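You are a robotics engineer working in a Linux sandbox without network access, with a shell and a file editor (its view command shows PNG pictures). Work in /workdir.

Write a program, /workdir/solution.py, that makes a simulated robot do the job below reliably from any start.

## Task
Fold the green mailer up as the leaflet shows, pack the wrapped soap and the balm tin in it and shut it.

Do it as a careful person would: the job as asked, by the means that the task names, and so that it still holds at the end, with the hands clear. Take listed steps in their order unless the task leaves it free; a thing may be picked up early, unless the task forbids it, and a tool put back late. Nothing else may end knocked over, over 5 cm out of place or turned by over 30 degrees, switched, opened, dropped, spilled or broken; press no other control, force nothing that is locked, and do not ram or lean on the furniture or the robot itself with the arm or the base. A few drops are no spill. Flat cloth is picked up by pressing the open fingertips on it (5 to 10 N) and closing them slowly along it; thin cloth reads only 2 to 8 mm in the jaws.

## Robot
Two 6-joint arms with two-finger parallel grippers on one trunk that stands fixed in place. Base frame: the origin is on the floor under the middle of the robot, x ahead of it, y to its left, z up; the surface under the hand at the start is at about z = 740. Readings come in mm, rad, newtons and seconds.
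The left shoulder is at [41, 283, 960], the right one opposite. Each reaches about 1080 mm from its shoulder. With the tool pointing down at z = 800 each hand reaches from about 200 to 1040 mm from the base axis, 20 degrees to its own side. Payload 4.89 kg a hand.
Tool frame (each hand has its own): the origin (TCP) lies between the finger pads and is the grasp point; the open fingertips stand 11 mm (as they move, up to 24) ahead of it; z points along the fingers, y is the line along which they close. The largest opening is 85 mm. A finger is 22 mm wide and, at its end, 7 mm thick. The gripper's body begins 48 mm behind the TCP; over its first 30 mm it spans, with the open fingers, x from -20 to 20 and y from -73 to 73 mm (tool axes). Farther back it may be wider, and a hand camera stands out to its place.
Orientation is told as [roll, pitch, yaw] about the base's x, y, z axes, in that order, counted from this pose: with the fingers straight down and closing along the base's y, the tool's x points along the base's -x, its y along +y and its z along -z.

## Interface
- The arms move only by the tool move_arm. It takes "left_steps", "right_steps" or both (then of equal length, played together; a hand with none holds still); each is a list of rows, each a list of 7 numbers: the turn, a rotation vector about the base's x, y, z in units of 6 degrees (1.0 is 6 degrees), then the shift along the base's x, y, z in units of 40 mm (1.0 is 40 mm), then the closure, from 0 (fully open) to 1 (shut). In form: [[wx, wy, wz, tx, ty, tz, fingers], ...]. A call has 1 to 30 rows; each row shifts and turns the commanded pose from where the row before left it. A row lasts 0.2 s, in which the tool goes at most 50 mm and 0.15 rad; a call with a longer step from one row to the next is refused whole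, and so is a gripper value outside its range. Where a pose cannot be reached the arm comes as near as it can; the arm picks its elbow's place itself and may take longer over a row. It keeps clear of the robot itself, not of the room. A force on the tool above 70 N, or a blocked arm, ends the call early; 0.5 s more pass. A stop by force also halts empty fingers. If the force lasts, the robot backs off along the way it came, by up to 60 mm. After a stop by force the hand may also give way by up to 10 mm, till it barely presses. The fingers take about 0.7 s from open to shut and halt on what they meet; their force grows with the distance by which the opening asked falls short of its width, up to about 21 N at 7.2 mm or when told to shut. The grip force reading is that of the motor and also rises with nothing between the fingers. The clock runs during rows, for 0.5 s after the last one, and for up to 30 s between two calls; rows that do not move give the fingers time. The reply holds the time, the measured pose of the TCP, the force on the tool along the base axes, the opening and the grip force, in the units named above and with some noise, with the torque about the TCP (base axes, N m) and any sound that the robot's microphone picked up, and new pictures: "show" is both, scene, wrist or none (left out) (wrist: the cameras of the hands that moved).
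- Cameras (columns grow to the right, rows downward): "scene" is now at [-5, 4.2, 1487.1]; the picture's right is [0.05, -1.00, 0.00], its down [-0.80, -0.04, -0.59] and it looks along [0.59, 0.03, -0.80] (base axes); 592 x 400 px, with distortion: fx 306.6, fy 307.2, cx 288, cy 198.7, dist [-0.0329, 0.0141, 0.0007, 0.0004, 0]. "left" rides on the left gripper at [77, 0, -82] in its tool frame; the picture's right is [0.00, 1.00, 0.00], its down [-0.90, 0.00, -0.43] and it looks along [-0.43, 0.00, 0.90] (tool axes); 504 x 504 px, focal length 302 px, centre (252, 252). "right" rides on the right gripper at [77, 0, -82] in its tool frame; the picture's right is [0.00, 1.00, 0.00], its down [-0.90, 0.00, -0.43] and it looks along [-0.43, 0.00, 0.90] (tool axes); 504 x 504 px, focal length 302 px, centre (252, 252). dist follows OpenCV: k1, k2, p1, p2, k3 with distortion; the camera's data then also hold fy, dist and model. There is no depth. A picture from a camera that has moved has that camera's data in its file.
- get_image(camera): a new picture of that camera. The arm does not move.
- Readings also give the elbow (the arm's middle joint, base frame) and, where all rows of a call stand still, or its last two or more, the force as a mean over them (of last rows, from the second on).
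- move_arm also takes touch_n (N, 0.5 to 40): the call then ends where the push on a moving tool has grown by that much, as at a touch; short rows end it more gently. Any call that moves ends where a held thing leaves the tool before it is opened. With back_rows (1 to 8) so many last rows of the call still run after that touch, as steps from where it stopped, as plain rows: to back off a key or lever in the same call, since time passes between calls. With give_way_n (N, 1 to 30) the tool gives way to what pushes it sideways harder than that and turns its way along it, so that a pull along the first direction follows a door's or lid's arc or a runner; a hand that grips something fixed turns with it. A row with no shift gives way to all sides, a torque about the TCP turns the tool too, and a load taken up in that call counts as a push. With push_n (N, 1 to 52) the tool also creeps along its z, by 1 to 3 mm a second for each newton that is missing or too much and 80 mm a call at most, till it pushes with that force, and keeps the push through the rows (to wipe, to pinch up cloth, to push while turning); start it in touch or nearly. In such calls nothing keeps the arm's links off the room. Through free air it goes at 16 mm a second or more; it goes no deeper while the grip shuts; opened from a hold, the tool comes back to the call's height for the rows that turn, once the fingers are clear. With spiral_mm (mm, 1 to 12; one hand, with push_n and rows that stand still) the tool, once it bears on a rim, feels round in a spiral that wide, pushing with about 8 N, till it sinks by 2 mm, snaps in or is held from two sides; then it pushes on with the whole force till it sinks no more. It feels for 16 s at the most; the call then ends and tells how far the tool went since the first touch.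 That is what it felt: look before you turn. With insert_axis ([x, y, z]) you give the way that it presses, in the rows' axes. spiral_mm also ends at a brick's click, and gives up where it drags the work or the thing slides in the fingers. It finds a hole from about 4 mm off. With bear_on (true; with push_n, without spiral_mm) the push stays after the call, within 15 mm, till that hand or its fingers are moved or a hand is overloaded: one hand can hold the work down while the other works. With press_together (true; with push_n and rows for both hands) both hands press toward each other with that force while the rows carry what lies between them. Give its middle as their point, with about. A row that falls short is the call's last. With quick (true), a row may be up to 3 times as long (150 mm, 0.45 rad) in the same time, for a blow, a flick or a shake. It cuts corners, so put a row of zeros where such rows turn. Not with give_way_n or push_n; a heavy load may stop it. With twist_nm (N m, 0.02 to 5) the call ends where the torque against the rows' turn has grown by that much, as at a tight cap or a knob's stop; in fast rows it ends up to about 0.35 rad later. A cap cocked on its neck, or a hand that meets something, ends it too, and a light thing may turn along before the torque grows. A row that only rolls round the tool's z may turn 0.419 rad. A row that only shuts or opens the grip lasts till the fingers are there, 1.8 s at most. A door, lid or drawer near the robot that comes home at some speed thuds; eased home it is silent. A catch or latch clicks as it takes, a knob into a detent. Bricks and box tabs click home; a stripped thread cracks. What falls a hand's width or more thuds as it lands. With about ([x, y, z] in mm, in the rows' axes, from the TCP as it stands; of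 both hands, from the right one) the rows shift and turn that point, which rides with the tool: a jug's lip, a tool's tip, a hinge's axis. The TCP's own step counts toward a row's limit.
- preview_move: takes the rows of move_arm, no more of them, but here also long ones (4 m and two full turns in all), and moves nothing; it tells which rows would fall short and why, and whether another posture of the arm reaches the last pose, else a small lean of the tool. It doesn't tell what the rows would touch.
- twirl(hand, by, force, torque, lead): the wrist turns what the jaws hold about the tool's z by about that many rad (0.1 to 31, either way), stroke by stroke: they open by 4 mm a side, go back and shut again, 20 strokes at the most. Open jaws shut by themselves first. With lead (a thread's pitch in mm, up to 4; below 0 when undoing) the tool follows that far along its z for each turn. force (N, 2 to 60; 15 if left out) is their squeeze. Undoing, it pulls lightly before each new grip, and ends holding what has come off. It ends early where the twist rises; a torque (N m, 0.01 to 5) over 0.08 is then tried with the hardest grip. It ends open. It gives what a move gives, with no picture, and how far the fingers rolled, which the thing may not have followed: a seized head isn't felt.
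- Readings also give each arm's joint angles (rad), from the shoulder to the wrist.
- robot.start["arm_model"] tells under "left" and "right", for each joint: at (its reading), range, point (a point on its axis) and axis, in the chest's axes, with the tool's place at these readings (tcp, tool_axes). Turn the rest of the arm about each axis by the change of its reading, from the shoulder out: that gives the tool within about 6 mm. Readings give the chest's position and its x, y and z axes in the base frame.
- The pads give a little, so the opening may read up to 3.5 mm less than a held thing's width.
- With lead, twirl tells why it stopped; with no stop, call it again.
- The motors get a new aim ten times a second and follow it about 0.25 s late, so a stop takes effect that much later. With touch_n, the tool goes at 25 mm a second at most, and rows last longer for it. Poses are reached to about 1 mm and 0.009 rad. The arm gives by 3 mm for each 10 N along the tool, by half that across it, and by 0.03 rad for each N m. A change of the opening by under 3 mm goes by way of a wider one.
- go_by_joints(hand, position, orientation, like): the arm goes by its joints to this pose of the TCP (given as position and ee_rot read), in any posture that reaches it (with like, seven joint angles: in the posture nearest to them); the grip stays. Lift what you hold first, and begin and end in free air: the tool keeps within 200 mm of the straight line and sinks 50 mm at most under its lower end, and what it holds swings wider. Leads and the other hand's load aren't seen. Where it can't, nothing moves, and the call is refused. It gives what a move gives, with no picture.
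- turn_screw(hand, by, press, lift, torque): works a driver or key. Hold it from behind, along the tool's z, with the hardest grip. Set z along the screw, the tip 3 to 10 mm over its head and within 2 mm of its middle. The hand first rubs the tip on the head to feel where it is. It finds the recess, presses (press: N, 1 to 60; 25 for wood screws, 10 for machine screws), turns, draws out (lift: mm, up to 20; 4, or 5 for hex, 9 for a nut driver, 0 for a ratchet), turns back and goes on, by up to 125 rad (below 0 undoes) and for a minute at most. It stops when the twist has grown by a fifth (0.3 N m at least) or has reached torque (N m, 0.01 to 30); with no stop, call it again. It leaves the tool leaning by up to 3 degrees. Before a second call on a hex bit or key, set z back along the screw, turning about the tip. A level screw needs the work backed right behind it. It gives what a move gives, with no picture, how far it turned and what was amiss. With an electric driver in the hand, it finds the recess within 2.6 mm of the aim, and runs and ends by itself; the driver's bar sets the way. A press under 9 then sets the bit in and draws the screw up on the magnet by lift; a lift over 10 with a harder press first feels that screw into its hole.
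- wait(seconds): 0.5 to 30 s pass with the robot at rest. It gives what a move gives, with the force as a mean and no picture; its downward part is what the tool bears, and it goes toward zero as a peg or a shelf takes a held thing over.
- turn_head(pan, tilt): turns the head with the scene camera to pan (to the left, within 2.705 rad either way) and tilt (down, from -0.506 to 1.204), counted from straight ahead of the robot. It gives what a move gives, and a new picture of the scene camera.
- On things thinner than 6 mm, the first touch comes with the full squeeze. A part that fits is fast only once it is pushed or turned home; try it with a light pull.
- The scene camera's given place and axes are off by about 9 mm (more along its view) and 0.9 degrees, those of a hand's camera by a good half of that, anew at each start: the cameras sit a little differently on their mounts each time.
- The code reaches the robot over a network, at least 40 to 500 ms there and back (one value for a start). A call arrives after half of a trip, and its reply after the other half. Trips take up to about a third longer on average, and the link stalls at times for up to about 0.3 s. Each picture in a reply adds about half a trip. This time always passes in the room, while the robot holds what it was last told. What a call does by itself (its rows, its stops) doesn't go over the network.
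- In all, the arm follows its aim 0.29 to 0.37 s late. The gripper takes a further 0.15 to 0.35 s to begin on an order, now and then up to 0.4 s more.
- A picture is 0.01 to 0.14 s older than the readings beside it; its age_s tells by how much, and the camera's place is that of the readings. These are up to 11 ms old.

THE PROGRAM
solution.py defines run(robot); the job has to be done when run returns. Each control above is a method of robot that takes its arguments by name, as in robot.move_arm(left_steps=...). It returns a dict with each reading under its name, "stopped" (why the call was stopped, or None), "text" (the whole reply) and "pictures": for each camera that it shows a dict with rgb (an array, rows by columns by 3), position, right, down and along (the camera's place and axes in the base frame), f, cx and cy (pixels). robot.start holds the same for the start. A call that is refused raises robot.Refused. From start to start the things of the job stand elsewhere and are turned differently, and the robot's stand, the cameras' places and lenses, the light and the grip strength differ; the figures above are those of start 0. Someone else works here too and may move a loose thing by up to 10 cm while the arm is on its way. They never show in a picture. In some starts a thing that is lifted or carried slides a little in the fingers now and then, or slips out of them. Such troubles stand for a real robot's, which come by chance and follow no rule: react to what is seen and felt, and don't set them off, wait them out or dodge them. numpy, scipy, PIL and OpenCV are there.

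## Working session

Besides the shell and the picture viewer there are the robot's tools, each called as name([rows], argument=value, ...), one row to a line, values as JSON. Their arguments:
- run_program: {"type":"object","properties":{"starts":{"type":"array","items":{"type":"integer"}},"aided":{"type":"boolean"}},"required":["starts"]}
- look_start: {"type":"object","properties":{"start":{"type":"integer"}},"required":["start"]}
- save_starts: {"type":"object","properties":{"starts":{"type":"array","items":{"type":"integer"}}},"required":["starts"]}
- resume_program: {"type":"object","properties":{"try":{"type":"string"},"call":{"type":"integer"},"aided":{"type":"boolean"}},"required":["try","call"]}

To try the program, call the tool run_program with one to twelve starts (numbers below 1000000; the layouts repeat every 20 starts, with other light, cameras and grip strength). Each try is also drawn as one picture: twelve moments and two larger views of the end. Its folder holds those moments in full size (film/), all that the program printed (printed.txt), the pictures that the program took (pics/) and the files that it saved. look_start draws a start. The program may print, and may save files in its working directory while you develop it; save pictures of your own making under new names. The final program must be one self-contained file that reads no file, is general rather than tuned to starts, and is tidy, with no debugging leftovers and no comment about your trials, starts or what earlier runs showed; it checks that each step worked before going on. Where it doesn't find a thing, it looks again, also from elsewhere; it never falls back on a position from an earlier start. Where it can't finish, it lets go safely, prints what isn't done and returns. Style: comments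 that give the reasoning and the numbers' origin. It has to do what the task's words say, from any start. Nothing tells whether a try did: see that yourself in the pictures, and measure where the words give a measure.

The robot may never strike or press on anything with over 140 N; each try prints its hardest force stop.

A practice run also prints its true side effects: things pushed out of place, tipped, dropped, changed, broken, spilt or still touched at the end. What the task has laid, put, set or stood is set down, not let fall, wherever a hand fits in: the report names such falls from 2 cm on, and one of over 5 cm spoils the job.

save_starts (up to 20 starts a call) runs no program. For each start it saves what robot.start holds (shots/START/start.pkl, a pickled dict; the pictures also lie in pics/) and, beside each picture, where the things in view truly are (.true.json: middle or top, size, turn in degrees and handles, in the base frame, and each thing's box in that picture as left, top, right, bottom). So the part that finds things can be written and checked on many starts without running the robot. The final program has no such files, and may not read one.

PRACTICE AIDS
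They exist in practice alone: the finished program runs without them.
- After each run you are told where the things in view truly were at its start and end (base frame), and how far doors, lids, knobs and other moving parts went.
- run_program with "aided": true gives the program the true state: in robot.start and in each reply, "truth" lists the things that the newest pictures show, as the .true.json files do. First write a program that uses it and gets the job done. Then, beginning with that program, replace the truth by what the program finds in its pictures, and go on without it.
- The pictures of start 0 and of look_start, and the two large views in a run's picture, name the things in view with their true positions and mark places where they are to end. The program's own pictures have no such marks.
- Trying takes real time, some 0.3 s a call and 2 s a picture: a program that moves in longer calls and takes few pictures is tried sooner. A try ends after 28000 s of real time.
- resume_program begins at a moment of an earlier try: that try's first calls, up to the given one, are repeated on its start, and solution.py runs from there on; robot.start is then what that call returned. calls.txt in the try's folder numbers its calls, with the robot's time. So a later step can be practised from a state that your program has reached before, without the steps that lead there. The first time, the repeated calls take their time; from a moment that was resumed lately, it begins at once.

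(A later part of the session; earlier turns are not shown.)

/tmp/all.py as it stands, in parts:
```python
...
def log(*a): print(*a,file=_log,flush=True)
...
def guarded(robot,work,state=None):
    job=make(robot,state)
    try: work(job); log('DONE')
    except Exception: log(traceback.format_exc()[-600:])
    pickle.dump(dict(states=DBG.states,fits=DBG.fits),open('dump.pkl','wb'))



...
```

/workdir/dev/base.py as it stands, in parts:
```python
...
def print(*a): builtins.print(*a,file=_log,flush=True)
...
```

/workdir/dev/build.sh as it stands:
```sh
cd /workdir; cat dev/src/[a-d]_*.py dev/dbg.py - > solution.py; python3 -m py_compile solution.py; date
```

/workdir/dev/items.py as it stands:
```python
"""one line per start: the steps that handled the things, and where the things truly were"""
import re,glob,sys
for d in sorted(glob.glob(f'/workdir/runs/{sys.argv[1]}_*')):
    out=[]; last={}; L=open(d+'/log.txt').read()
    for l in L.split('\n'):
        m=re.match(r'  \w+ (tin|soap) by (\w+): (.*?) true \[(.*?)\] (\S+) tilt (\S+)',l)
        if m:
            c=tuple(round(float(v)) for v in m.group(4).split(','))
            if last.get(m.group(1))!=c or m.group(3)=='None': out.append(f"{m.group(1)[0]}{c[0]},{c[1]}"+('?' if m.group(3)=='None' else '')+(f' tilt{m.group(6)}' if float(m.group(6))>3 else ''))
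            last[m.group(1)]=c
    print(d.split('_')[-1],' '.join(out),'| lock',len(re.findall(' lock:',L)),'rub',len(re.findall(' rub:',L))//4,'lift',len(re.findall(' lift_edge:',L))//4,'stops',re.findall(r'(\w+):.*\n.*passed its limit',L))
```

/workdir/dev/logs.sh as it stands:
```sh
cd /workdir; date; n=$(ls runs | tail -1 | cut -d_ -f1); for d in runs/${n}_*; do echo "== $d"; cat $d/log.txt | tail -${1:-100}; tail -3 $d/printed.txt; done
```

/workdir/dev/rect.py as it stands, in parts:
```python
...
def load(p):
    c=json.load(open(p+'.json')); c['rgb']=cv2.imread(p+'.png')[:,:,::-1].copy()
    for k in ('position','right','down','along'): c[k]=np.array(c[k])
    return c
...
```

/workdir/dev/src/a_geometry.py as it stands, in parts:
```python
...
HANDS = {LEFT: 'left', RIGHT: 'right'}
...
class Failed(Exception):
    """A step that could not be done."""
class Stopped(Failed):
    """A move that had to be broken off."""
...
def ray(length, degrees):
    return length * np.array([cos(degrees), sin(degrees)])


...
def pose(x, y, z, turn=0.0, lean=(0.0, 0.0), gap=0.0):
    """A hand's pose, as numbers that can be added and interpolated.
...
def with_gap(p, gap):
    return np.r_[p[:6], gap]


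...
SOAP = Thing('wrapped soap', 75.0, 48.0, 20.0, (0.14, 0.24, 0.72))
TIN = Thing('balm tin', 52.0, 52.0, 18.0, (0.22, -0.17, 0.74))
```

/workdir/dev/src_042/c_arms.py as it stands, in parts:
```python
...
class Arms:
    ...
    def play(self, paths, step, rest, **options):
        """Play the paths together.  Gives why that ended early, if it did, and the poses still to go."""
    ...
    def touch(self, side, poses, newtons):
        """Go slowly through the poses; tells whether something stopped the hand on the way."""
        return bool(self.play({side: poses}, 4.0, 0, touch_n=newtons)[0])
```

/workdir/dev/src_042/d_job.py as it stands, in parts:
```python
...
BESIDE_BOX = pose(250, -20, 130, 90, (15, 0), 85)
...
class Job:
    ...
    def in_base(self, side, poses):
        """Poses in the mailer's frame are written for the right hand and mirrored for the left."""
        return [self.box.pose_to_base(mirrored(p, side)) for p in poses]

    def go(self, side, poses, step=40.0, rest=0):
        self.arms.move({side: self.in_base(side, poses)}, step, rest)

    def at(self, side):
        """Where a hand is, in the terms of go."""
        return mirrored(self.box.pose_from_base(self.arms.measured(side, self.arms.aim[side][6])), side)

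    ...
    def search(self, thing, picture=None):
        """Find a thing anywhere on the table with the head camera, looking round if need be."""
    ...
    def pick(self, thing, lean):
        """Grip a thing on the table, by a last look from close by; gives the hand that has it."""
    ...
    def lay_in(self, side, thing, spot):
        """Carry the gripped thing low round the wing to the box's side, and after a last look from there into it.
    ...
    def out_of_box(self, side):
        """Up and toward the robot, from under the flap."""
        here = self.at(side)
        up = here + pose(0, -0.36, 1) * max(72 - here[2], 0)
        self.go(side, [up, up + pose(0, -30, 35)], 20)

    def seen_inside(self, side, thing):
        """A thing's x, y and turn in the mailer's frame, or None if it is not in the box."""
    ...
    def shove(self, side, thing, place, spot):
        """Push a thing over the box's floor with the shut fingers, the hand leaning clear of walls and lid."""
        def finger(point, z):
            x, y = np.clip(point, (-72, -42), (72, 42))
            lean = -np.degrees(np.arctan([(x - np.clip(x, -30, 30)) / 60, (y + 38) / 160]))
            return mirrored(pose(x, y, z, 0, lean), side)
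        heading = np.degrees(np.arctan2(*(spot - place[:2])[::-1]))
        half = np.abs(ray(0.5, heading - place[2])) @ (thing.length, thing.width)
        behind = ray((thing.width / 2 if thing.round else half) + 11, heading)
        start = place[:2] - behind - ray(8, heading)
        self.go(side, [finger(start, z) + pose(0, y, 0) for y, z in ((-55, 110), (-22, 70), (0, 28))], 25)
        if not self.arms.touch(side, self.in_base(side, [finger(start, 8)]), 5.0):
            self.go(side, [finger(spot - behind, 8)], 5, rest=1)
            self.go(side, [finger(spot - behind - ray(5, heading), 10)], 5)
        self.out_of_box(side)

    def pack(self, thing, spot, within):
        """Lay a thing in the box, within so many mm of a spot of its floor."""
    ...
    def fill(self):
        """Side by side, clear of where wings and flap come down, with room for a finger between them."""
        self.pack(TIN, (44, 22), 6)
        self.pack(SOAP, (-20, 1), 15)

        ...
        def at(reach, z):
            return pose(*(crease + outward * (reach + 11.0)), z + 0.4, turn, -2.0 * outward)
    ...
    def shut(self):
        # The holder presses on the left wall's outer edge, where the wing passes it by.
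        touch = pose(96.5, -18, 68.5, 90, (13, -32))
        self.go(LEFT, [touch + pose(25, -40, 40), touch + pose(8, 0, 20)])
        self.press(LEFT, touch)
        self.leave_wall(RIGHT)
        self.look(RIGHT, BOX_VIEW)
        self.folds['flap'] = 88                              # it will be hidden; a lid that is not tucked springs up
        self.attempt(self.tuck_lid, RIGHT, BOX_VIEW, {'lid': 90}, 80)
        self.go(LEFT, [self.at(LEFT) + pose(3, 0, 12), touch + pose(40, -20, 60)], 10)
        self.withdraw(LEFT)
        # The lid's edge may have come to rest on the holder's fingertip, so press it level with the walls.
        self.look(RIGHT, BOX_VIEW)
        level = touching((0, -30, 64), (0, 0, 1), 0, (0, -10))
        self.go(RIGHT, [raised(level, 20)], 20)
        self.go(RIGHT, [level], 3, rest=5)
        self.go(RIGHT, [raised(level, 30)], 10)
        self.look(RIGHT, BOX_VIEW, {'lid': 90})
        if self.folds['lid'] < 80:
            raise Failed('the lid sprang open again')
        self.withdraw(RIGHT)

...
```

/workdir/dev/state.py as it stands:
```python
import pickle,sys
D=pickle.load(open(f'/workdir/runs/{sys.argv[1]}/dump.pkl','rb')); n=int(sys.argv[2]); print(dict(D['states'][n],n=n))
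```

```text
truly, parts that move: green mailer left lid wing turns from 90 (shut) to 0 (open) degrees: 0 at the start, 0 to 172 on the way, 97.3 at the end; green mailer left back ear turns from 90 (shut) to 0 (open) degrees: 0 at the start, -41.2 to 164 on the way, 89.5 at the end; green mailer left inner wall turns from 90 (shut) to 0 (open) degrees: 0 at the start, 0 to 130 on the way, 87.5 at the end; green mailer left wall top turns from 90 (shut) to 0 (open) degrees: 0 at the start, 0 to 93.8 on the way, 91.8 at the end; green mailer lid turns from 90 (shut) to 0 (open) degrees: -0 at the start, -5.1 to 93.4 on the way, 93.4 at the end; green mailer left outer wall turns from 90 (shut) to 0 (open) degrees: -0 at the start, -0.5 to 90.5 on the way, 89.6 at the end; green mailer tuck flap turns from 90 (shut) to 0 (open) degrees: -0 at the start, -0 to 105.6 on the way, 85.8 at the end; green mailer right inner wall turns from 90 (shut) to 0 (open) degrees: 0 at the start, 0 to 128.7 on the way, 86.7 at the end
The mailer is folded, packed and shut.

start 2011: the program ran to its end; ended at 701 s after 315 calls; force stops 0; side effects: none; picture: runs/042_start2011/film.png
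truly, at the start (base frame, mm): green mailer middle [556.0, -95.0, 741.0], turned -80.0 degrees; wrapped soap middle [473.0, 327.0, 750.0], turned 80.0 degrees; green mailer inside top [560.0, -94.0, 742.0], turned -80.0 degrees; balm tin middle [388.0, -345.0, 749.0], turned 124.0 degrees; green mailer right inner wall middle [588.0, -283.0, 741.0], turned to 0.0 degrees (shut 90.0, open 0.0); green mailer right wall top middle [582.0, -250.0, 741.0], turned to 0.0 degrees (shut 90.0, open 0.0); green mailer right outer wall middle [576.0, -216.0, 741.0], turned to -0.0 degrees (shut 90.0, open 0.0); leaflet middle [810.0, 332.0, 873.0], turned -105.0 degrees; green mailer right front ear middle [490.0, -221.0, 741.0], turned to -0.0 degrees (shut 90.0, open 0.0); green mailer right back ear middle [660.0, -192.0, 741.0], turned to 0.0 degrees (shut 90.0, open 0.0); green mailer left inner wall middle [524.0, 93.0, 741.0], turned to 0.0 degrees (shut 90.0, open 0.0); green mailer left wall top middle [529.0, 60.0, 741.0], turned to 0.0 degrees (shut 90.0, open 0.0); green mailer left back ear middle [622.0, 31.0, 741.0], turned to 0.0 degrees (shut 90.0, open 0.0); green mailer right lid wing middle [747.0, -171.0, 741.0], turned to 0.0 degrees (shut 90.0, open 0.0); green mailer left outer wall middle [535.0, 26.0, 741.0], turned to -0.0 degrees (shut 90.0, open 0.0); green mailer left lid wing middle [711.0, 40.0, 741.0], turned to 0.0 degrees (shut 90.0, open 0.0)
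truly, at the end (base frame, mm): green mailer middle [537.0, -125.0, 741.0], turned -89.0 degrees; wrapped soap middle [538.0, -106.0, 752.0], turned 180.0 degrees; balm tin middle [562.0, -168.0, 751.0], turned 125.0 degrees; green mailer right wall top middle [538.0, -214.0, 805.0], turned to 84.5 degrees (shut 90.0, open 0.0); leaflet middle [810.0, 332.0, 873.0], turned -105.0 degrees; green mailer right outer wall middle [538.0, -216.0, 773.0], turned to 89.6 degrees (shut 90.0, open 0.0); green mailer right lid wing middle [540.0, -204.0, 780.0], turned to 98.0 degrees (shut 90.0, open 0.0); green mailer right back ear middle [570.0, -213.0, 772.0], turned to 89.5 degrees (shut 90.0, open 0.0); green mailer right inner wall middle [538.0, -211.0, 774.0], turned to 94.9 degrees (shut 90.0, open 0.0); green mailer right front ear middle [505.0, -214.0, 773.0], turned to 89.5 degrees (shut 90.0, open 0.0); green mailer lid middle [540.0, -125.0, 804.0], turned to 92.9 degrees (shut 90.0, open 0.0); green mailer back wall middle [594.0, -124.0, 773.0], turned to 87.8 degrees (shut 90.0, open 0.0); green mailer tuck flap middle [484.0, -125.0, 775.0], turned to 86.3 degrees (shut 90.0, open 0.0); green mailer front wall middle [479.0, -125.0, 773.0], turned to 86.9 degrees (shut 90.0, open 0.0); green mailer left wall top middle [536.0, -36.0, 805.0], turned to 93.1 degrees (shut 90.0, open 0.0)
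truly, parts that move: green mailer right inner wall turns from 90 (shut) to 0 (open) degrees: 0 at the start, 0 to 130 on the way, 94.9 at the end; green mailer right wall top turns from 90 (shut) to 0 (open) degrees: 0 at the start, -0.1 to 87.9 on the way, 84.5 at the end; green mailer right outer wall turns from 90 (shut) to 0 (open) degrees: -0 at the start, -0.1 to 90.5 on the way, 89.6 at the end; green mailer right front ear turns from 90 (shut) to 0 (open) degrees: -0 at the start, -29.4 to 165 on the way, 89.5 at the end; green mailer right back ear turns from 90 (shut) to 0 (open) degrees: 0 at the start, -38.2 to 163 on the way, 89.5 at the end; green mailer left inner wall turns from 90 (shut) to 0 (open) degrees: 0 at the start, 0 to 129.1 on the way, 86.2 at the end; green mailer left wall top turns from 90 (shut) to 0 (open) degrees: 0 at the start, -0.1 to 95.2 on the way, 93.1 at the end; green mailer left back ear turns from 90 (shut) to 0 (open) degrees: 0 at the start, -38.1 to 161.3 on the way, 89.5 at the end
The mailer is folded, packed and shut.
```

```bash
cd /workdir; cat > dev/margins.py <<'E'
import glob,re,sys,pickle,numpy as np,collections
N=[];M=collections.defaultdict(list);R=[]
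for d in sorted(sum([glob.glob(f'runs/{n}_*') for n in sys.argv[1:]],[])):
    L=open(d+'/log.txt').read().split('\n'); last=''; stage={}
    for l in L:
        if l.startswith('#'):
            name=l.split()[2]
            if name!='look:': last=name
        m=re.match(r'  FIT(\d+)',l)
        if m: stage[int(m.group(1))]=last
    R.append(sum(' rub:' in l for l in L)//4)
    F=pickle.load(open(d+'/dump.pkl','rb'))['fits']
    for i,f in enumerate(F):
        if i+1<len(F) and F[i+1]['call']==f['call']: continue
        st=stage[i]; box,out,n=f['out']; T=f['truth']; m=T.get('green mailer')
        if len(f['pics'])>1 and m: N.append((n,round(float(np.hypot(m['centre'][0]-box[0],m['centre'][1]-box[1])),1),st,d[5:]))
        want={'lift_edge:':[k for k,v in f['folds'].items() if v==24],'crease_back:':['back'],'fold_front:':['front'],
              'fold_ears:':[k for k,v in f['folds'].items() if v==90 and 'ear' in k],'fold_wing:':[k for k,v in f['folds'].items() if v==95],'tuck_lid:':['lid'],'shut:':['lid']}.get(st,[])
        for k in want:
            if k in out: M[st+k.replace('left ','').replace('right ','')].append(out[k])
print('least support',sorted(N)[:5]); print('worst error',sorted(N,key=lambda x:-x[1])[:6]); print('rubs',R)
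for k,v in M.items(): print(k,len(v),np.round(np.sort(v)[[0,1,2,len(v)//2,-1]],1))
E
python3 dev/margins.py 029 038 041
```

```text
least support [(170, 1.7, 'out_of_box:', '038_start307'), (173, 0.2, 'out_of_box:', '038_start310'), (198, 1.0, 'out_of_box:', '038_start311'), (198, 1.8, 'lift_edge:', '041_start419'), (199, 0.5, 'fold_wing:', '038_start332')]
worst error [(250, 3.8, 'loosen_ends:', '041_start403'), (316, 3.7, 'out_of_box:', '038_start332'), (330, 3.6, 'out_of_box:', '029_start21'), (476, 3.6, 'carry:', '041_start403'), (249, 3.5, 'press:', '029_start27'), (330, 3.3, 'out_of_box:', '038_start317')]
rubs [6, 4, 3, 1, 2, 3, 4, 5, 4, 5, 4, 4, 6, 4, 3, 2, 3, 4, 6, 4, 4, 4, 6, 6, 4, 4, 5, 4, 3, 4, 6, 5, 6, 2]
lift_edge:front 33 [20.5 20.6 20.8 22.1 24.4]
crease_back:back 33 [87.9 88.3 88.6 89.9 92.3]
fold_front:front 33 [85.8 86.6 86.6 87.7 88.2]
fold_ears:back ear 66 [89.5 89.5 89.6 90.4 94.5]
fold_ears:front ear 66 [90.2 90.2 90.3 90.5 90.9]
lift_edge:inner wall 65 [19.8 20.6 21.1 24.3 28.1]
fold_wing:wing 55 [95.  95.  95.  95.1 99.1]
tuck_lid:lid 32 [82.2 85.2 85.2 86.9 91.4]
lift_edge:flap 32 [21.5 22.3 28.2 29.5 31.5]
shut:lid 21 [84.2 84.8 84.9 86.6 89.2]
```

View /workdir/runs/042_start2003/film.png

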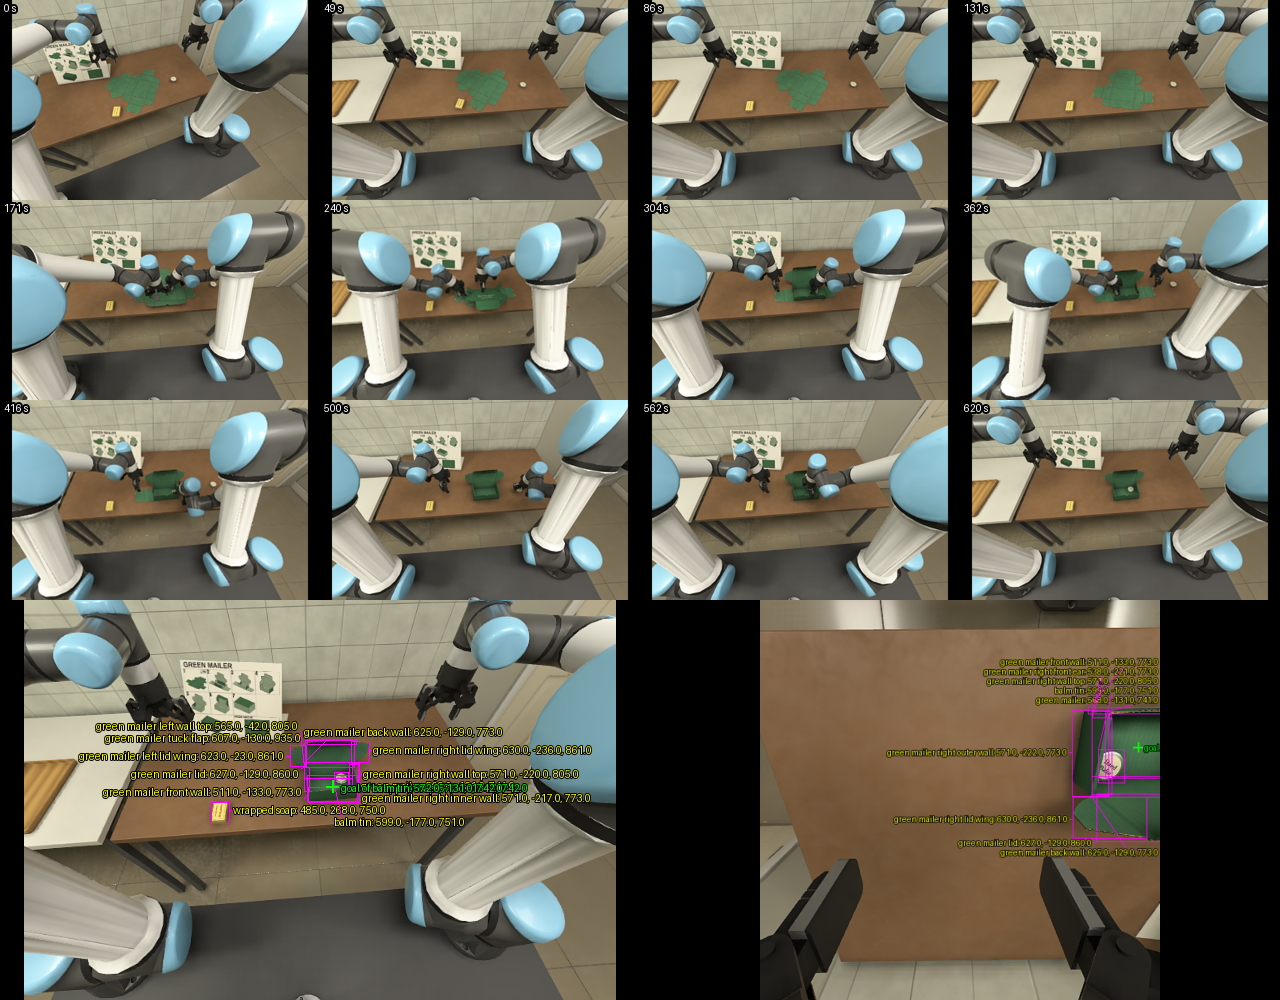

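```bash
cd /workdir; python3 dev/sub.py dev/src/d_job.py <<'E'
    def pack(self, thing, spot, within):
        """Lay a thing in the box and push it to within so many mm of a spot; nearer the back wall is as good."""
        place = None
        for _ in range(7):
            if place is None:
                side = self.pick(thing, 20)                  # leaning, the hand passes under the lid's flap
                self.lay_in(side, thing, spot)
            else:
                goal = np.array([spot[0], max(spot[1], place[1])])
                if np.linalg.norm(place[:2] - goal) < within:
                    break
                self.shove(side, thing, place, goal)
            place = self.seen_inside(side, thing)
            if place is None:
                self.go(side, [BESIDE_BOX])
                self.places[thing] = self.search(thing)
        if place is None:
            raise Failed(f'the {thing.name} could not be laid in the box')
        self.go(side, [BESIDE_BOX])
E
python3 dev/sub.py dev/src/c_arms.py <<'E'
    def move(self, paths, step=40.0, rest=0):
        """Move along the paths at step mm a row (0.2 s), then stand still for rest rows.

        The move goes on after a stop that does not mean that its way is blocked: card that slides between
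        open jaws counts as a lost load, and card that slips under the holding hand jolts that hand.
        """
        still = {side: [self.aim[side]] for side in HANDS if side not in paths}
        harmless = ['left the tool', 'out of reach', *(f'({HANDS[side]} hand)' for side in still)]
        for _ in range(5):
            why, paths = self.play(paths, step, rest)
            if not why:
                return
            if not any(reason in why for reason in harmless):
                break
            rest = 0
        if still:
            self.play(still, 6.0, 0)                         # a stop has made the holding hand let up too
        raise Stopped('a move was cut short: ' + why)
E
python3 - <<'E'
p='dev/src/d_job.py'; s=open(p).read()
def sub(a,b):
    global s
    assert s.count(a)==1,(s.count(a),a); s=s.replace(a,b)
sub("{'lid': 90}, 80)","{'lid': 90}, 75)")
sub("self.folds['lid'] < 80","self.folds['lid'] < 75")
sub("self.folds['flap'] = 88                              # it will be hidden; a lid that is not tucked springs up","self.folds['flap'] = 88                              # it will be hidden; untucked, the lid springs back to 55")
open(p,'w').write(s)
E
awk 'length>120' dev/src/*.py; grep -h "Stopped:" runs/038_start306/log.txt | cut -c1-140; sed -n '/^#19[3-9]\|^#20[0-9]\|^#21[0-6]/p' runs/041_start402/log.txt | cut -c1-120
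```

```text
<run_path>.Stopped: a move was cut short: stopped in row 4 (left hand): the force on the tool passed its limit at 73 N (the readings are fro
#194 t392 raise_outer_wall: Lf[-2,-2,22] 
#195 t399 raise_outer_wall: Lf[-2,-2,21] ro=84 rt=11 ri=52
#196 t400 raise_outer_wall: Lf[-2,-2,22] ro=40 rt=1 ri=26
#197 t402 roll_in: Lf[-2,-3,21] 
#198 t407 roll_in: Lf[-1,-2,22] ro=90 rt=11 ri=53
#199 t409 roll_in: Lf[-1,-2,22] rfe=89 ro=86 ri=119
#200 t410 roll_in: Lf[-1,-2,3] box[2,1,1,0,1] ro=90 rt=8 ri=136 AIMr[-7,8,14,0,6,-4,15]
#201 t411 roll_in: Lf[-2,0,23] Rf[3,0,-0] box[2,1,0,0,0] ri=135
#202 t412 back_out: Lf[-2,0,22] box[2,1,0,0,0] ro=87 rt=6 ri=125
#203 t414 back_out: Lf[-2,-1,22] box[2,1,0,0,0] ro=49 rt=2 ri=74
#204 t418 look: Lf[-2,-1,23] box[2,1,0,0,0] 
#207 t424 roll_in: Lf[-1,0,23] 
#208 t428 roll_in: Lf[-1,-1,24] ro=87
#209 t430 roll_in: Lf[-2,0,24] rt=6 ri=120
#210 t433 roll_in: Lf[-2,-2,24] Rf[-3,1,-1] ro=90 rt=43 ri=131
#211 t436 lock: Lf[-2,0,23] Rf[-1,0,10] rt=62 ri=118
#212 t437 lock: Lf[-2,0,24] Rf[-3,1,6]  AIMr[0,1,2,0,0,0,6]
#213 t439 lock: Lf[-1,0,22] Rf[0,0,25] rt=64 ri=116 AIMr[0,1,10,0,0,0,6]
#214 t441 lock: Lf[-1,1,22] Rf[0,-2,33] rt=96 ri=85
#215 t445 hold_wall: Lf[-2,0,23] 
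#216 t446 hold_wall: Lf[-1,0,23] Rf[4,-2,2]  AIMr[-1,-1,-1,0,0,0,7]
```

```bash
cd /workdir; for f in runs/0{26,28,29,38,41}_*/log.txt; do awk -v f=$f '/^#/{last=$0} /left the tool|thud/{ if (last !~ /roll_in|lock|pull_up|tuck/) print f, last, $0}' $f; done | cut -c1-200; python3 dev/items.py 041 | cut -c1-170
```

```text
runs/028_start3/log.txt #258 t519 carry:     !! stopped in row 10 (left hand): the held thing left the tool
runs/038_start314/log.txt #273 t574 carry:     !! stopped in row 30 (left hand): the held thing left the tool
runs/041_start405/log.txt #232 t539 carry:   AIMr[121,-11,1,0,0,0,3]   !! stopped in row 9 (right hand): the held thing left the tool
runs/041_start416/log.txt #232 t484 carry:   AIMr[100,-19,-1,0,0,0,3]   !! stopped in row 11 (right hand): the held thing left the tool
start400 t525,-326 s428,369 t528,-402 t522,-524 t557,-140 t559,-166 s492,369 s536,-103 | lock 8 rub 6 lift 4 stops []
start402 t821,-192 s702,352 t756,-239 t818,-388 t583,-154 t585,-179 s562,-115 | lock 8 rub 6 lift 4 stops ['roll_in']
start403 t626,-440 s486,57 t621,-524 s485,267 t593,-150 t599,-177 s574,-113 | lock 7 rub 4 lift 4 stops []
start404 t336,-281 s422,154 t454,-524 s452,269 t549,-153 t551,-180 s529,-118 | lock 7 rub 4 lift 4 stops []
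start405 t627,-234 s677,443 t733,-404 t720,-404? t558,-150 t559,-178 s603,394? s534,-112 | lock 9 rub 5 lift 4 stops ['rub']
start406 t432,-360 s431,237 t453,-526 s454,268 t555,-141 t556,-164 s471,182 s532,-103 | lock 9 rub 4 lift 5 stops ['lift_edge']
start408 t625,-194 s526,391 t745,-416 t568,-152 t571,-177 s551,-114 | lock 8 rub 3 lift 4 stops []
start409 t582,-242 s618,370 t749,-388 t592,-146 t597,-171 s566,-108 | lock 9 rub 4 lift 4 stops []
start413 t529,-277 s525,337 t718,-415 t548,-154 t551,-175 s529,-114 | lock 8 rub 6 lift 4 stops []
start416 t709,-375 s469,270 t729,-408 t680,-400 t549,-144 t550,-167 s527,-104 | lock 8 rub 5 lift 4 stops []
start418 t462,-315 s596,311 t462,-564 t538,-187 t543,-212 s516,-150 | lock 8 rub 6 lift 4 stops []
start419 t376,-428 s487,281 t452,-524 t543,-153 t547,-176 s521,-117 | lock 9 rub 2 lift 4 stops []
```

```bash
cd /workdir; grep -E "^#2[0-9][0-9]" runs/041_start408/log.txt | awk '{print $1,$2,$3}' | uniq -f2 | head -24 | tr '\n' ';'
```

```text
#200 t421 leave_wall:;#202 t424 look:;#205 t429 close_sides:;#206 t432 leave_wall:;#208 t435 look:;#211 t439 close_sides:;#212 t444 pick:;#217 t452 carry:;#218 t454 look:;#221 t457 carry:;#222 t463 set_down:;#224 t466 out_of_box:;#225 t470 look:;#229 t475 shove:;#233 t482 out_of_box:;#234 t486 look:;#238 t489 pack:;#239 t495 pick:;#244 t505 carry:;#245 t507 look:;#248 t511 carry:;#249 t516 set_down:;#251 t519 out_of_box:;#252 t523 look:;
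```

```bash
cd /workdir; cat > dev/t_drop.sh <<'E'
# t_drop.sh RUN CALL XTIN XSOAP : pack both things, letting each go once at that x on the way over the wall
cd /workdir; S=$(python3 dev/state.py $1 $2)
sh dev/build.sh <<EE
def work(job):
    carry=job.carry; at={TIN:$3,SOAP:$4}
    def dropping(side,thing,poses):
        if len(poses)==2 and thing in at and poses[0][2]>job.table+80:
            x=at.pop(thing); p=job.in_base(side,[pose(x,-12,84,0,(0,-20))])[0]
            carry(side,thing,[poses[0],p]); log('DROP')
            job.arms.move({side:[with_gap(p,thing.width+6)]},rest=2)
            return carry(side,thing,poses[1:])
        return carry(side,thing,poses)
    job.carry=dropping
    job.fill()
def run(robot): guarded(robot,work,$S)
EE
E
sh dev/t_drop.sh 041_start408 211 135 55
```

```text
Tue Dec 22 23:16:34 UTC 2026
```

resume_program(try="041_start408", call=211, aided=true)

```text
start 408: the program ran to its end; ended at 662 s after 121 calls; force stops 0; side effects: gift soap was dropped, not set down; wrapped soap was let fall 6 cm into its place; picture: runs/043_start408/film.png
truly, at the start (base frame, mm): green mailer middle [636.0, 109.0, 741.0], turned -151.0 degrees; wrapped soap middle [526.0, 391.0, 750.0], turned 51.0 degrees; green mailer inside top [638.0, 105.0, 742.0], turned -151.0 degrees; balm tin middle [625.0, -194.0, 749.0], turned 120.0 degrees; green mailer left front ear middle [693.0, 239.0, 741.0], turned to -0.0 degrees (shut 90.0, open 0.0); green mailer front wall middle [594.0, 185.0, 741.0], turned to 0.0 degrees (shut 90.0, open 0.0); green mailer left outer wall middle [744.0, 168.0, 741.0], turned to -0.0 degrees (shut 90.0, open 0.0); green mailer left wall top middle [774.0, 185.0, 741.0], turned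 to 0.0 degrees (shut 90.0, open 0.0); green mailer right front ear middle [495.0, 129.0, 741.0], turned to -0.0 degrees (shut 90.0, open 0.0); green mailer right lid wing middle [628.0, -97.0, 741.0], turned to 0.0 degrees (shut 90.0, open 0.0); green mailer left inner wall middle [803.0, 201.0, 741.0], turned to 0.0 degrees (shut 90.0, open 0.0); green mailer right back ear middle [579.0, -22.0, 741.0], turned to 0.0 degrees (shut 90.0, open 0.0); green mailer right inner wall middle [469.0, 16.0, 741.0], turned to 0.0 degrees (shut 90.0, open 0.0); green mailer right wall top middle [499.0, 32.0, 741.0], turned to 0.0 degrees (shut 90.0, open 0.0); green mailer right outer wall middle [529.0, 49.0, 741.0], turned to -0.0 degrees (shut 90.0, open 0.0); green mailer left back ear middle [777.0, 88.0, 741.0], turned to 0.0 degrees (shut 90.0, open 0.0)
truly, at the end (base frame, mm): green mailer middle [547.0, -133.0, 741.0], turned -91.0 degrees; wrapped soap middle [536.0, -78.0, 752.0], turned -4.0 degrees; green mailer inside top [551.0, -133.0, 742.0], turned -91.0 degrees; balm tin middle [569.0, -176.0, 751.0], turned 113.0 degrees; green mailer right lid wing middle [604.0, -240.0, 861.0], turned to 0.2 degrees (shut 90.0, open 0.0); green mailer left lid wing middle [606.0, -27.0, 861.0], turned to 0.2 degrees (shut 90.0, open 0.0); green mailer right wall top middle [546.0, -222.0, 805.0], turned to 94.3 degrees (shut 90.0, open 0.0); green mailer left wall top middle [548.0, -44.0, 805.0], turned to 92.4 degrees (shut 90.0, open 0.0); green mailer right outer wall middle [546.0, -224.0, 773.0], turned to 89.6 degrees (shut 90.0, open 0.0); green mailer right front ear middle [513.0, -221.0, 773.0], turned to 89.5 degrees (shut 90.0, open 0.0); green mailer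 left outer wall middle [548.0, -42.0, 773.0], turned to 89.6 degrees (shut 90.0, open 0.0); green mailer right inner wall middle [546.0, -219.0, 773.0], turned to 85.1 degrees (shut 90.0, open 0.0); green mailer left front ear middle [515.0, -44.0, 773.0], turned to 89.5 degrees (shut 90.0, open 0.0); green mailer left inner wall middle [548.0, -47.0, 773.0], turned to 86.9 degrees (shut 90.0, open 0.0); green mailer right back ear middle [578.0, -222.0, 772.0], turned to 89.5 degrees (shut 90.0, open 0.0); green mailer left back ear middle [580.0, -44.0, 772.0], turned to 89.5 degrees (shut 90.0, open 0.0)
truly, parts that move: green mailer left front ear turns from 90 (shut) to 0 (open) degrees: -0 at the start, -30.7 to 165.3 on the way, 89.5 at the end; green mailer front wall turns from 90 (shut) to 0 (open) degrees: 0 at the start, 0 to 154.5 on the way, 86.9 at the end; green mailer left outer wall turns from 90 (shut) to 0 (open) degrees: -0 at the start, -0.1 to 90.5 on the way, 89.6 at the end; green mailer left wall top turns from 90 (shut) to 0 (open) degrees: 0 at the start, 0 to 93.6 on the way, 92.4 at the end; green mailer right front ear turns from 90 (shut) to 0 (open) degrees: -0 at the start, -30.6 to 167.5 on the way, 89.5 at the end; green mailer right lid wing turns from 90 (shut) to 0 (open) degrees: 0 at the start, 0 to 0.2 on the way, 0.2 at the end; green mailer left inner wall turns from 90 (shut) to 0 (open) degrees: 0 at the start, 0 to 130.1 on the way, 86.9 at the end; green mailer right back ear turns from 90 (shut) to 0 (open) degrees: 0 at the start, -36.9 to 161.4 on the way, 89.5 at the end
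```

```bash
cd /workdir; sh dev/logs.sh | grep -vE ': *$|FIT' | cut -c1-150
```

```text
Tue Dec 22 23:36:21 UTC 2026
== runs/043_start408
#225 t465 look:  box[0,2,0,0,0] 
  balm tin by right: None true [533.0, -265.0, 749.0] 115.0 tilt 0
  balm tin by right: None true [533.0, -265.0, 749.0] 115.0 tilt 0
  balm tin by scene: [ 522. -260.    0.] true [533.0, -265.0, 749.0] 115.0 tilt 0
#239 t485 rub: Rf[0,-2,12] 
#240 t488 rub: Rf[-4,-1,13] 
  balm tin by scene: [ 520. -400.    0.] true [533.0, -406.0, 749.0] 115.0 tilt 0
  balm tin by right: [ 531. -406.    0.] true [533.0, -406.0, 749.0] 115.0 tilt 0
#250 t506 pick:   AIMr[0,1,0,0,0,0,9]
#251 t508 carry:   AIMr[0,2,0,0,0,0,9]
#255 t515 carry:  box[0,2,0,0,0]  AIMr[-1,1,0,0,0,0,9]
#256 t520 set_down:  box[0,2,0,0,0]  AIMr[-2,2,3,0,0,0,9]
  !! stopped in row 23 (right hand): the force on the tool changed by as much as was asked; the commanded pose now lies on the row's li
#257 t522 set_down:  box[0,2,0,0,0] 
#258 t524 out_of_box:  box[0,2,0,0,0] 
#259 t527 look:  box[0,2,0,0,0] 
  balm tin by right: [ 566.  -151.8    0. ] true [567.0, -151.0, 751.0] 115.0 tilt 0
  balm tin by right: [ 567.4 -177.4    0. ] true [569.0, -176.0, 751.0] 113.0 tilt 0
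  wrapped soap by left: [525. 389.  50.] true [526.0, 391.0, 750.0] 51.0 tilt 0
#277 t558 pick:   AIMl[0,1,0,0,0,0,9]
#278 t563 carry:   AIMl[-1,0,0,0,0,0,9]
#282 t568 carry:   AIMl[-1,0,1,0,0,0,9]
DROP
  wrapped soap by left: [550.4 -80.3 175. ] true [536.0, -78.0, 752.0] -4.0 tilt 0
#290 t582 shove:  box[2,0,0,0,0] 
#291 t584 shove:  box[2,0,0,0,0]  AIMl[0,0,18,0,0,0,0]
  !! stopped in row 3 (left hand): the force on the tool changed by as much as was asked; the commanded pose now lies on the row's line
#292 t586 out_of_box:  box[2,0,0,0,0] 
#293 t590 look:  box[2,0,0,0,0] 
  wrapped soap by left: [550.6 -79.7  -4. ] true [536.0, -78.0, 752.0] -4.0 tilt 0
#298 t597 shove:   AIMl[0,-1,18,0,0,0,0]
  !! stopped in row 3 (left hand): the force on the tool changed by as much as was asked; the commanded pose now lies on the row's line
  wrapped soap by left: [550.4 -79.7  -4. ] true [536.0, -78.0, 752.0] -4.0 tilt 0
#305 t611 shove:   AIMl[-1,1,18,0,0,0,0]
  !! stopped in row 3 (left hand): the force on the tool changed by as much as was asked; the commanded pose now lies on the row's line
  wrapped soap by left: [550.3 -80.   -5. ] true [536.0, -78.0, 752.0] -4.0 tilt 0
#312 t625 shove:   AIMl[0,0,18,0,0,0,0]
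  !! stopped in row 3 (left hand): the force on the tool changed by as much as was asked; the commanded pose now lies on the row's line
  wrapped soap by left: [550.3 -80.2  -5. ] true [536.0, -78.0, 752.0] -4.0 tilt 0
#319 t638 shove:   AIMl[0,0,19,0,0,0,0]
  !! stopped in row 3 (left hand): the force on the tool changed by as much as was asked; the commanded pose now lies on the row's line
  wrapped soap by left: [550.3 -80.3 175. ] true [536.0, -78.0, 752.0] -4.0 tilt 0
#326 t652 shove:   AIMl[0,1,18,0,0,0,0]
  !! stopped in row 3 (left hand): the force on the tool changed by as much as was asked; the commanded pose now lies on the row's line
  wrapped soap by left: [545.1 -79.6  -5. ] true [536.0, -78.0, 752.0] -4.0 tilt 0
DONE
```

```bash
cd /workdir; python3 - <<'E'
p='dev/src/d_job.py'; s=open(p).read()
def sub(a,b):
    global s
    assert s.count(a)==1,(s.count(a),a); s=s.replace(a,b)
sub('''        if not self.arms.touch(side, self.in_base(side, [finger(start, 8)]), 5.0):
            self.go(side, [finger(spot - behind, 8)], 5, rest=1)
            self.go(side, [finger(spot - behind - ray(5, heading), 10)], 5)
''','''        if not self.arms.touch(side, self.in_base(side, [finger(start, 8)]), 5.0):
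            self.go(side, [finger(spot - behind, 8)], 5, rest=1)
            self.go(side, [finger(spot - behind - ray(5, heading), 10)], 5)
        elif self.at(side)[2] < thing.height + 10:           # there is no room behind it, so draw it by its top
            self.go(side, [finger(spot - behind / 2, self.at(side)[2] - 3)], 5, rest=1)
''')
open(p,'w').write(s)
E
sh dev/t_drop.sh 041_start408 211 58 55
```

```text
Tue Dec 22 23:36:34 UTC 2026
```

resume_program(try="041_start408", call=211, aided=true)

```text
start 408: the program ran to its end; ended at 472 s after 19 calls; force stops 1, the hardest at 79 N; side effects: gift box front is still touched; gift balm was dropped, not set down; balm tin was let fall 8 cm into its place; picture: runs/044_start408/film.png
truly, at the start (base frame, mm): green mailer middle [636.0, 109.0, 741.0], turned -151.0 degrees; wrapped soap middle [526.0, 391.0, 750.0], turned 51.0 degrees; green mailer inside top [638.0, 105.0, 742.0], turned -151.0 degrees; balm tin middle [625.0, -194.0, 749.0], turned 120.0 degrees; green mailer left front ear middle [693.0, 239.0, 741.0], turned to -0.0 degrees (shut 90.0, open 0.0); green mailer front wall middle [594.0, 185.0, 741.0], turned to 0.0 degrees (shut 90.0, open 0.0); green mailer left outer wall middle [744.0, 168.0, 741.0], turned to -0.0 degrees (shut 90.0, open 0.0); green mailer left wall top middle [774.0, 185.0, 741.0], turned to 0.0 degrees (shut 90.0, open 0.0); green mailer right front ear middle [495.0, 129.0, 741.0], turned to -0.0 degrees (shut 90.0, open 0.0); green mailer right lid wing middle [628.0, -97.0, 741.0], turned to 0.0 degrees (shut 90.0, open 0.0); green mailer left inner wall middle [803.0, 201.0, 741.0], turned to 0.0 degrees (shut 90.0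, open 0.0); green mailer right back ear middle [579.0, -22.0, 741.0], turned to 0.0 degrees (shut 90.0, open 0.0); green mailer right inner wall middle [469.0, 16.0, 741.0], turned to 0.0 degrees (shut 90.0, open 0.0); green mailer right wall top middle [499.0, 32.0, 741.0], turned to 0.0 degrees (shut 90.0, open 0.0); green mailer right outer wall middle [529.0, 49.0, 741.0], turned to -0.0 degrees (shut 90.0, open 0.0); green mailer left back ear middle [777.0, 88.0, 741.0], turned to 0.0 degrees (shut 90.0, open 0.0)
truly, at the end (base frame, mm): green mailer middle [556.0, -131.0, 741.0], turned -91.0 degrees; wrapped soap middle [526.0, 391.0, 750.0], turned 51.0 degrees; green mailer inside top [560.0, -131.0, 742.0], turned -91.0 degrees; balm tin middle [540.0, -188.0, 751.0], turned 114.0 degrees; green mailer right front ear middle [524.0, -219.0, 771.0], turned to 89.5 degrees (shut 90.0, open 0.0); green mailer right wall top middle [555.0, -220.0, 805.0], turned to 94.3 degrees (shut 90.0, open 0.0); green mailer front wall middle [501.0, -130.0, 773.0], turned to 91.2 degrees (shut 90.0, open 0.0); green mailer right inner wall middle [555.0, -217.0, 773.0], turned to 85.1 degrees (shut 90.0, open 0.0); green mailer right outer wall middle [555.0, -222.0, 773.0], turned to 89.6 degrees (shut 90.0, open 0.0); green mailer right back ear middle [587.0, -220.0, 772.0], turned to 89.5 degrees (shut 90.0, open 0.0); green mailer right lid wing middle [612.0, -238.0, 861.0], turned to 0.2 degrees (shut 90.0, open 0.0); green mailer lid middle [614.0, -132.0, 860.0], turned to 0.6 degrees (shut 90.0, open 0.0); green mailer back wall middle [613.0, -132.0, 773.0], turned to 88.7 degrees (shut 90.0, open 0.0); green mailer left front ear middle [527.0, -42.0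, 771.0], turned to 89.5 degrees (shut 90.0, open 0.0); green mailer left wall top middle [557.0, -42.0, 805.0], turned to 92.4 degrees (shut 90.0, open 0.0); green mailer left outer wall middle [557.0, -40.0, 773.0], turned to 89.6 degrees (shut 90.0, open 0.0)
truly, parts that move: green mailer left front ear turns from 90 (shut) to 0 (open) degrees: -0 at the start, -0 to 89.5 on the way, 89.5 at the end; green mailer front wall turns from 90 (shut) to 0 (open) degrees: 0 at the start, 0 to 91.2 on the way, 91.2 at the end; green mailer left outer wall turns from 90 (shut) to 0 (open) degrees: -0 at the start, -0 to 89.6 on the way, 89.6 at the end; green mailer left wall top turns from 90 (shut) to 0 (open) degrees: 0 at the start, 0 to 92.4 on the way, 92.4 at the end; green mailer right front ear turns from 90 (shut) to 0 (open) degrees: -0 at the start, -0 to 89.5 on the way, 89.5 at the end; green mailer right lid wing turns from 90 (shut) to 0 (open) degrees: 0 at the start, 0 to 0.2 on the way, 0.2 at the end; green mailer left inner wall turns from 90 (shut) to 0 (open) degrees: 0 at the start, 0 to 86.9 on the way, 86.9 at the end; green mailer right back ear turns from 90 (shut) to 0 (open) degrees: 0 at the start, 0 to 89.5 on the way, 89.5 at the end
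```

```bash
cd /workdir; sh dev/logs.sh | grep -vE ': *$|FIT|changed by' | cut -c1-130
```

```text
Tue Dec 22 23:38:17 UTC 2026
== runs/044_start408
#212 t444 pick:  F=87 T=46 lfe=90 rbe=90 lo=90 lt=92 li=87 ro=90 rt=94
  balm tin by right: [ 743.5 -416.5    0. ] true [745.0, -416.0, 749.0] 120.0 tilt 0
#214 t445 pick:  ri=85
#216 t449 pick:   AIMr[0,1,-1,0,0,0,8]
#217 t452 carry:  B=89 rfe=90 AIMr[0,1,-1,0,0,0,8]
#221 t457 carry:  box[0,2,0,0,0]  AIMr[-1,1,-1,0,0,0,8]
DROP
#222 t458 lay_in:  box[0,2,0,0,0] 
#223 t460 carry:  box[0,2,0,0,0] 
#224 t462 out_of_box:  box[0,2,0,0,0] 
#225 t465 look:  box[0,2,0,0,0] 
  balm tin by right: [ 530.2 -190.1    0. ] true [532.0, -190.0, 751.0] 114.0 tilt 0
#229 t471 shove: Rf[-2,0,6] box[-1,9,0,0,0] F=91
  !! stopped in row 21 (right hand): the force on the tool passed its limit at 79 N (the readings are from after the stop); the co
#230 t472 shove: Rf[-2,0,6] box[-1,9,0,0,0] 
 110), (-22, 70), (0, 28))], 25)
    ~~~~~~~^^^^^^^^^^^^^^^^^^^^^^^^^^^^^^^^^^^^^^^^^^^^^^^^^^^^^^^^^^^^^^^^^^^^^^^^^^^^^^^^^^^^^^^^^^^
  File "solution.py", line 622, in go
    self.arms.move({side: self.in_base(side, poses)}, step, rest)
    ~~~~~~~~~~~~~~^^^^^^^^^^^^^^^^^^^^^^^^^^^^^^^^^^^^^^^^^^^^^^^
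  File "solution.py", line 574, in move
    raise Stopped('a move was cut short: ' + why)
<run_path>.Stopped: a move was cut short: stopped in row 21 (right hand): the force on the tool passed its limit at 79 N (the read
```

```bash
cd /workdir; python3 - <<'E'
p='dev/src/d_job.py'; s=open(p).read()
def sub(a,b):
    global s
    assert s.count(a)==1,(s.count(a),a); s=s.replace(a,b)
sub('''        self.go(side, [finger(start, z) + pose(0, y, 0) for y, z in ((-55, 110), (-22, 70), (0, 28))], 25)
''','''        over = finger(start - (0, 22), 70)                   # just inside the front wall at the nearest
        self.go(side, [over + pose(0, -33, 40), over, finger(start, 28)], 25)
''')
sub('''        up = here + pose(0, -0.36, 1) * max(72 - here[2], 0)
''','''        up = here + pose(0, -0.36, 1) * max(72 - here[2], 0)
        up[1] = max(up[1], -40)                              # the fingers stay inside the front wall
''')
open(p,'w').write(s)
E
sh dev/t_drop.sh 041_start408 211 58 55
```

```text
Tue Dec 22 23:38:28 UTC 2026
```

resume_program(try="041_start408", call=211, aided=true)

```text
start 408: the program ran to its end; ended at 589 s after 81 calls; force stops 0; side effects: gift soap was dropped, not set down; gift balm was dropped, not set down; wrapped soap was let fall 7 cm into its place; balm tin was let fall 7 cm into its place; picture: runs/045_start408/film.png
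truly, at the start (base frame, mm): green mailer middle [636.0, 109.0, 741.0], turned -151.0 degrees; wrapped soap middle [526.0, 391.0, 750.0], turned 51.0 degrees; green mailer inside top [638.0, 105.0, 742.0], turned -151.0 degrees; balm tin middle [625.0, -194.0, 749.0], turned 120.0 degrees; green mailer left front ear middle [693.0, 239.0, 741.0], turned to -0.0 degrees (shut 90.0, open 0.0); green mailer front wall middle [594.0, 185.0, 741.0], turned to 0.0 degrees (shut 90.0, open 0.0); green mailer left outer wall middle [744.0, 168.0, 741.0], turned to -0.0 degrees (shut 90.0, open 0.0); green mailer left wall top middle [774.0, 185.0, 741.0], turned to 0.0 degrees (shut 90.0, open 0.0); green mailer right front ear middle [495.0, 129.0, 741.0], turned to -0.0 degrees (shut 90.0, open 0.0); green mailer right lid wing middle [628.0, -97.0, 741.0], turned to 0.0 degrees (shut 90.0, open 0.0); green mailer left inner wall middle [803.0, 201.0, 741.0], turned to 0.0 degrees (shut 90.0, open 0.0); green mailer right back ear middle [579.0, -22.0, 741.0], turned to 0.0 degrees (shut 90.0, open 0.0); green mailer right inner wall middle [469.0, 16.0, 741.0], turned to 0.0 degrees (shut 90.0, open 0.0); green mailer right wall top middle [499.0, 32.0, 741.0], turned to 0.0 degrees (shut 90.0, open 0.0); green mailer right outer wall middle [529.0, 49.0, 741.0], turned to -0.0 degrees (shut 90.0, open 0.0); green mailer left back ear middle [777.0, 88.0, 741.0], turned to 0.0 degrees (shut 90.0, open 0.0)
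truly, at the end (base frame, mm): green mailer middle [615.0, -232.0, 741.0], turned -93.0 degrees; wrapped soap middle [607.0, -178.0, 752.0], turned -5.0 degrees; green mailer inside top [619.0, -232.0, 742.0], turned -93.0 degrees; balm tin middle [632.0, -277.0, 751.0], turned 112.0 degrees; green mailer left wall top middle [619.0, -143.0, 805.0], turned to 92.4 degrees (shut 90.0, open 0.0); green mailer left front ear middle [586.0, -142.0, 773.0], turned to 89.5 degrees (shut 90.0, open 0.0); green mailer left inner wall middle [619.0, -146.0, 773.0], turned to 87.0 degrees (shut 90.0, open 0.0); green mailer left outer wall middle [619.0, -141.0, 773.0], turned to 89.6 degrees (shut 90.0, open 0.0); green mailer front wall middle [557.0, -229.0, 773.0], turned to 86.9 degrees (shut 90.0, open 0.0); green mailer left back ear middle [651.0, -145.0, 772.0], turned to 89.5 degrees (shut 90.0, open 0.0); green mailer right wall top middle [610.0, -320.0, 805.0], turned to 94.2 degrees (shut 90.0, open 0.0); green mailer left lid wing middle [678.0, -128.0, 861.0], turned to 0.2 degrees (shut 90.0, open 0.0); green mailer back wall middle [671.0, -235.0, 773.0], turned to 88.7 degrees (shut 90.0, open 0.0); green mailer lid middle [673.0, -235.0, 860.0], turned to 0.6 degrees (shut 90.0, open 0.0); green mailer right lid wing middle [668.0, -341.0, 861.0], turned to 0.2 degrees (shut 90.0, open 0.0); green mailer right front ear middle [578.0, -319.0, 773.0], turned to 89.5 degrees (shut 90.0, open 0.0)
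truly, parts that move: green mailer left front ear turns from 90 (shut) to 0 (open) degrees: -0 at the start, -0 to 89.5 on the way, 89.5 at the end; green mailer front wall turns from 90 (shut) to 0 (open) degrees: 0 at the start, 0 to 86.9 on the way, 86.9 at the end; green mailer left outer wall turns from 90 (shut) to 0 (open) degrees: -0 at the start, -0 to 89.6 on the way, 89.6 at the end; green mailer left wall top turns from 90 (shut) to 0 (open) degrees: 0 at the start, 0 to 92.4 on the way, 92.4 at the end; green mailer right front ear turns from 90 (shut) to 0 (open) degrees: -0 at the start, -0 to 89.5 on the way, 89.5 at the end; green mailer right lid wing turns from 90 (shut) to 0 (open) degrees: 0 at the start, 0 to 0.2 on the way, 0.2 at the end; green mailer left inner wall turns from 90 (shut) to 0 (open) degrees: 0 at the start, 0 to 87 on the way, 87 at the end; green mailer right back ear turns from 90 (shut) to 0 (open) degrees: 0 at the start, 0 to 89.5 on the way, 89.5 at the end
```

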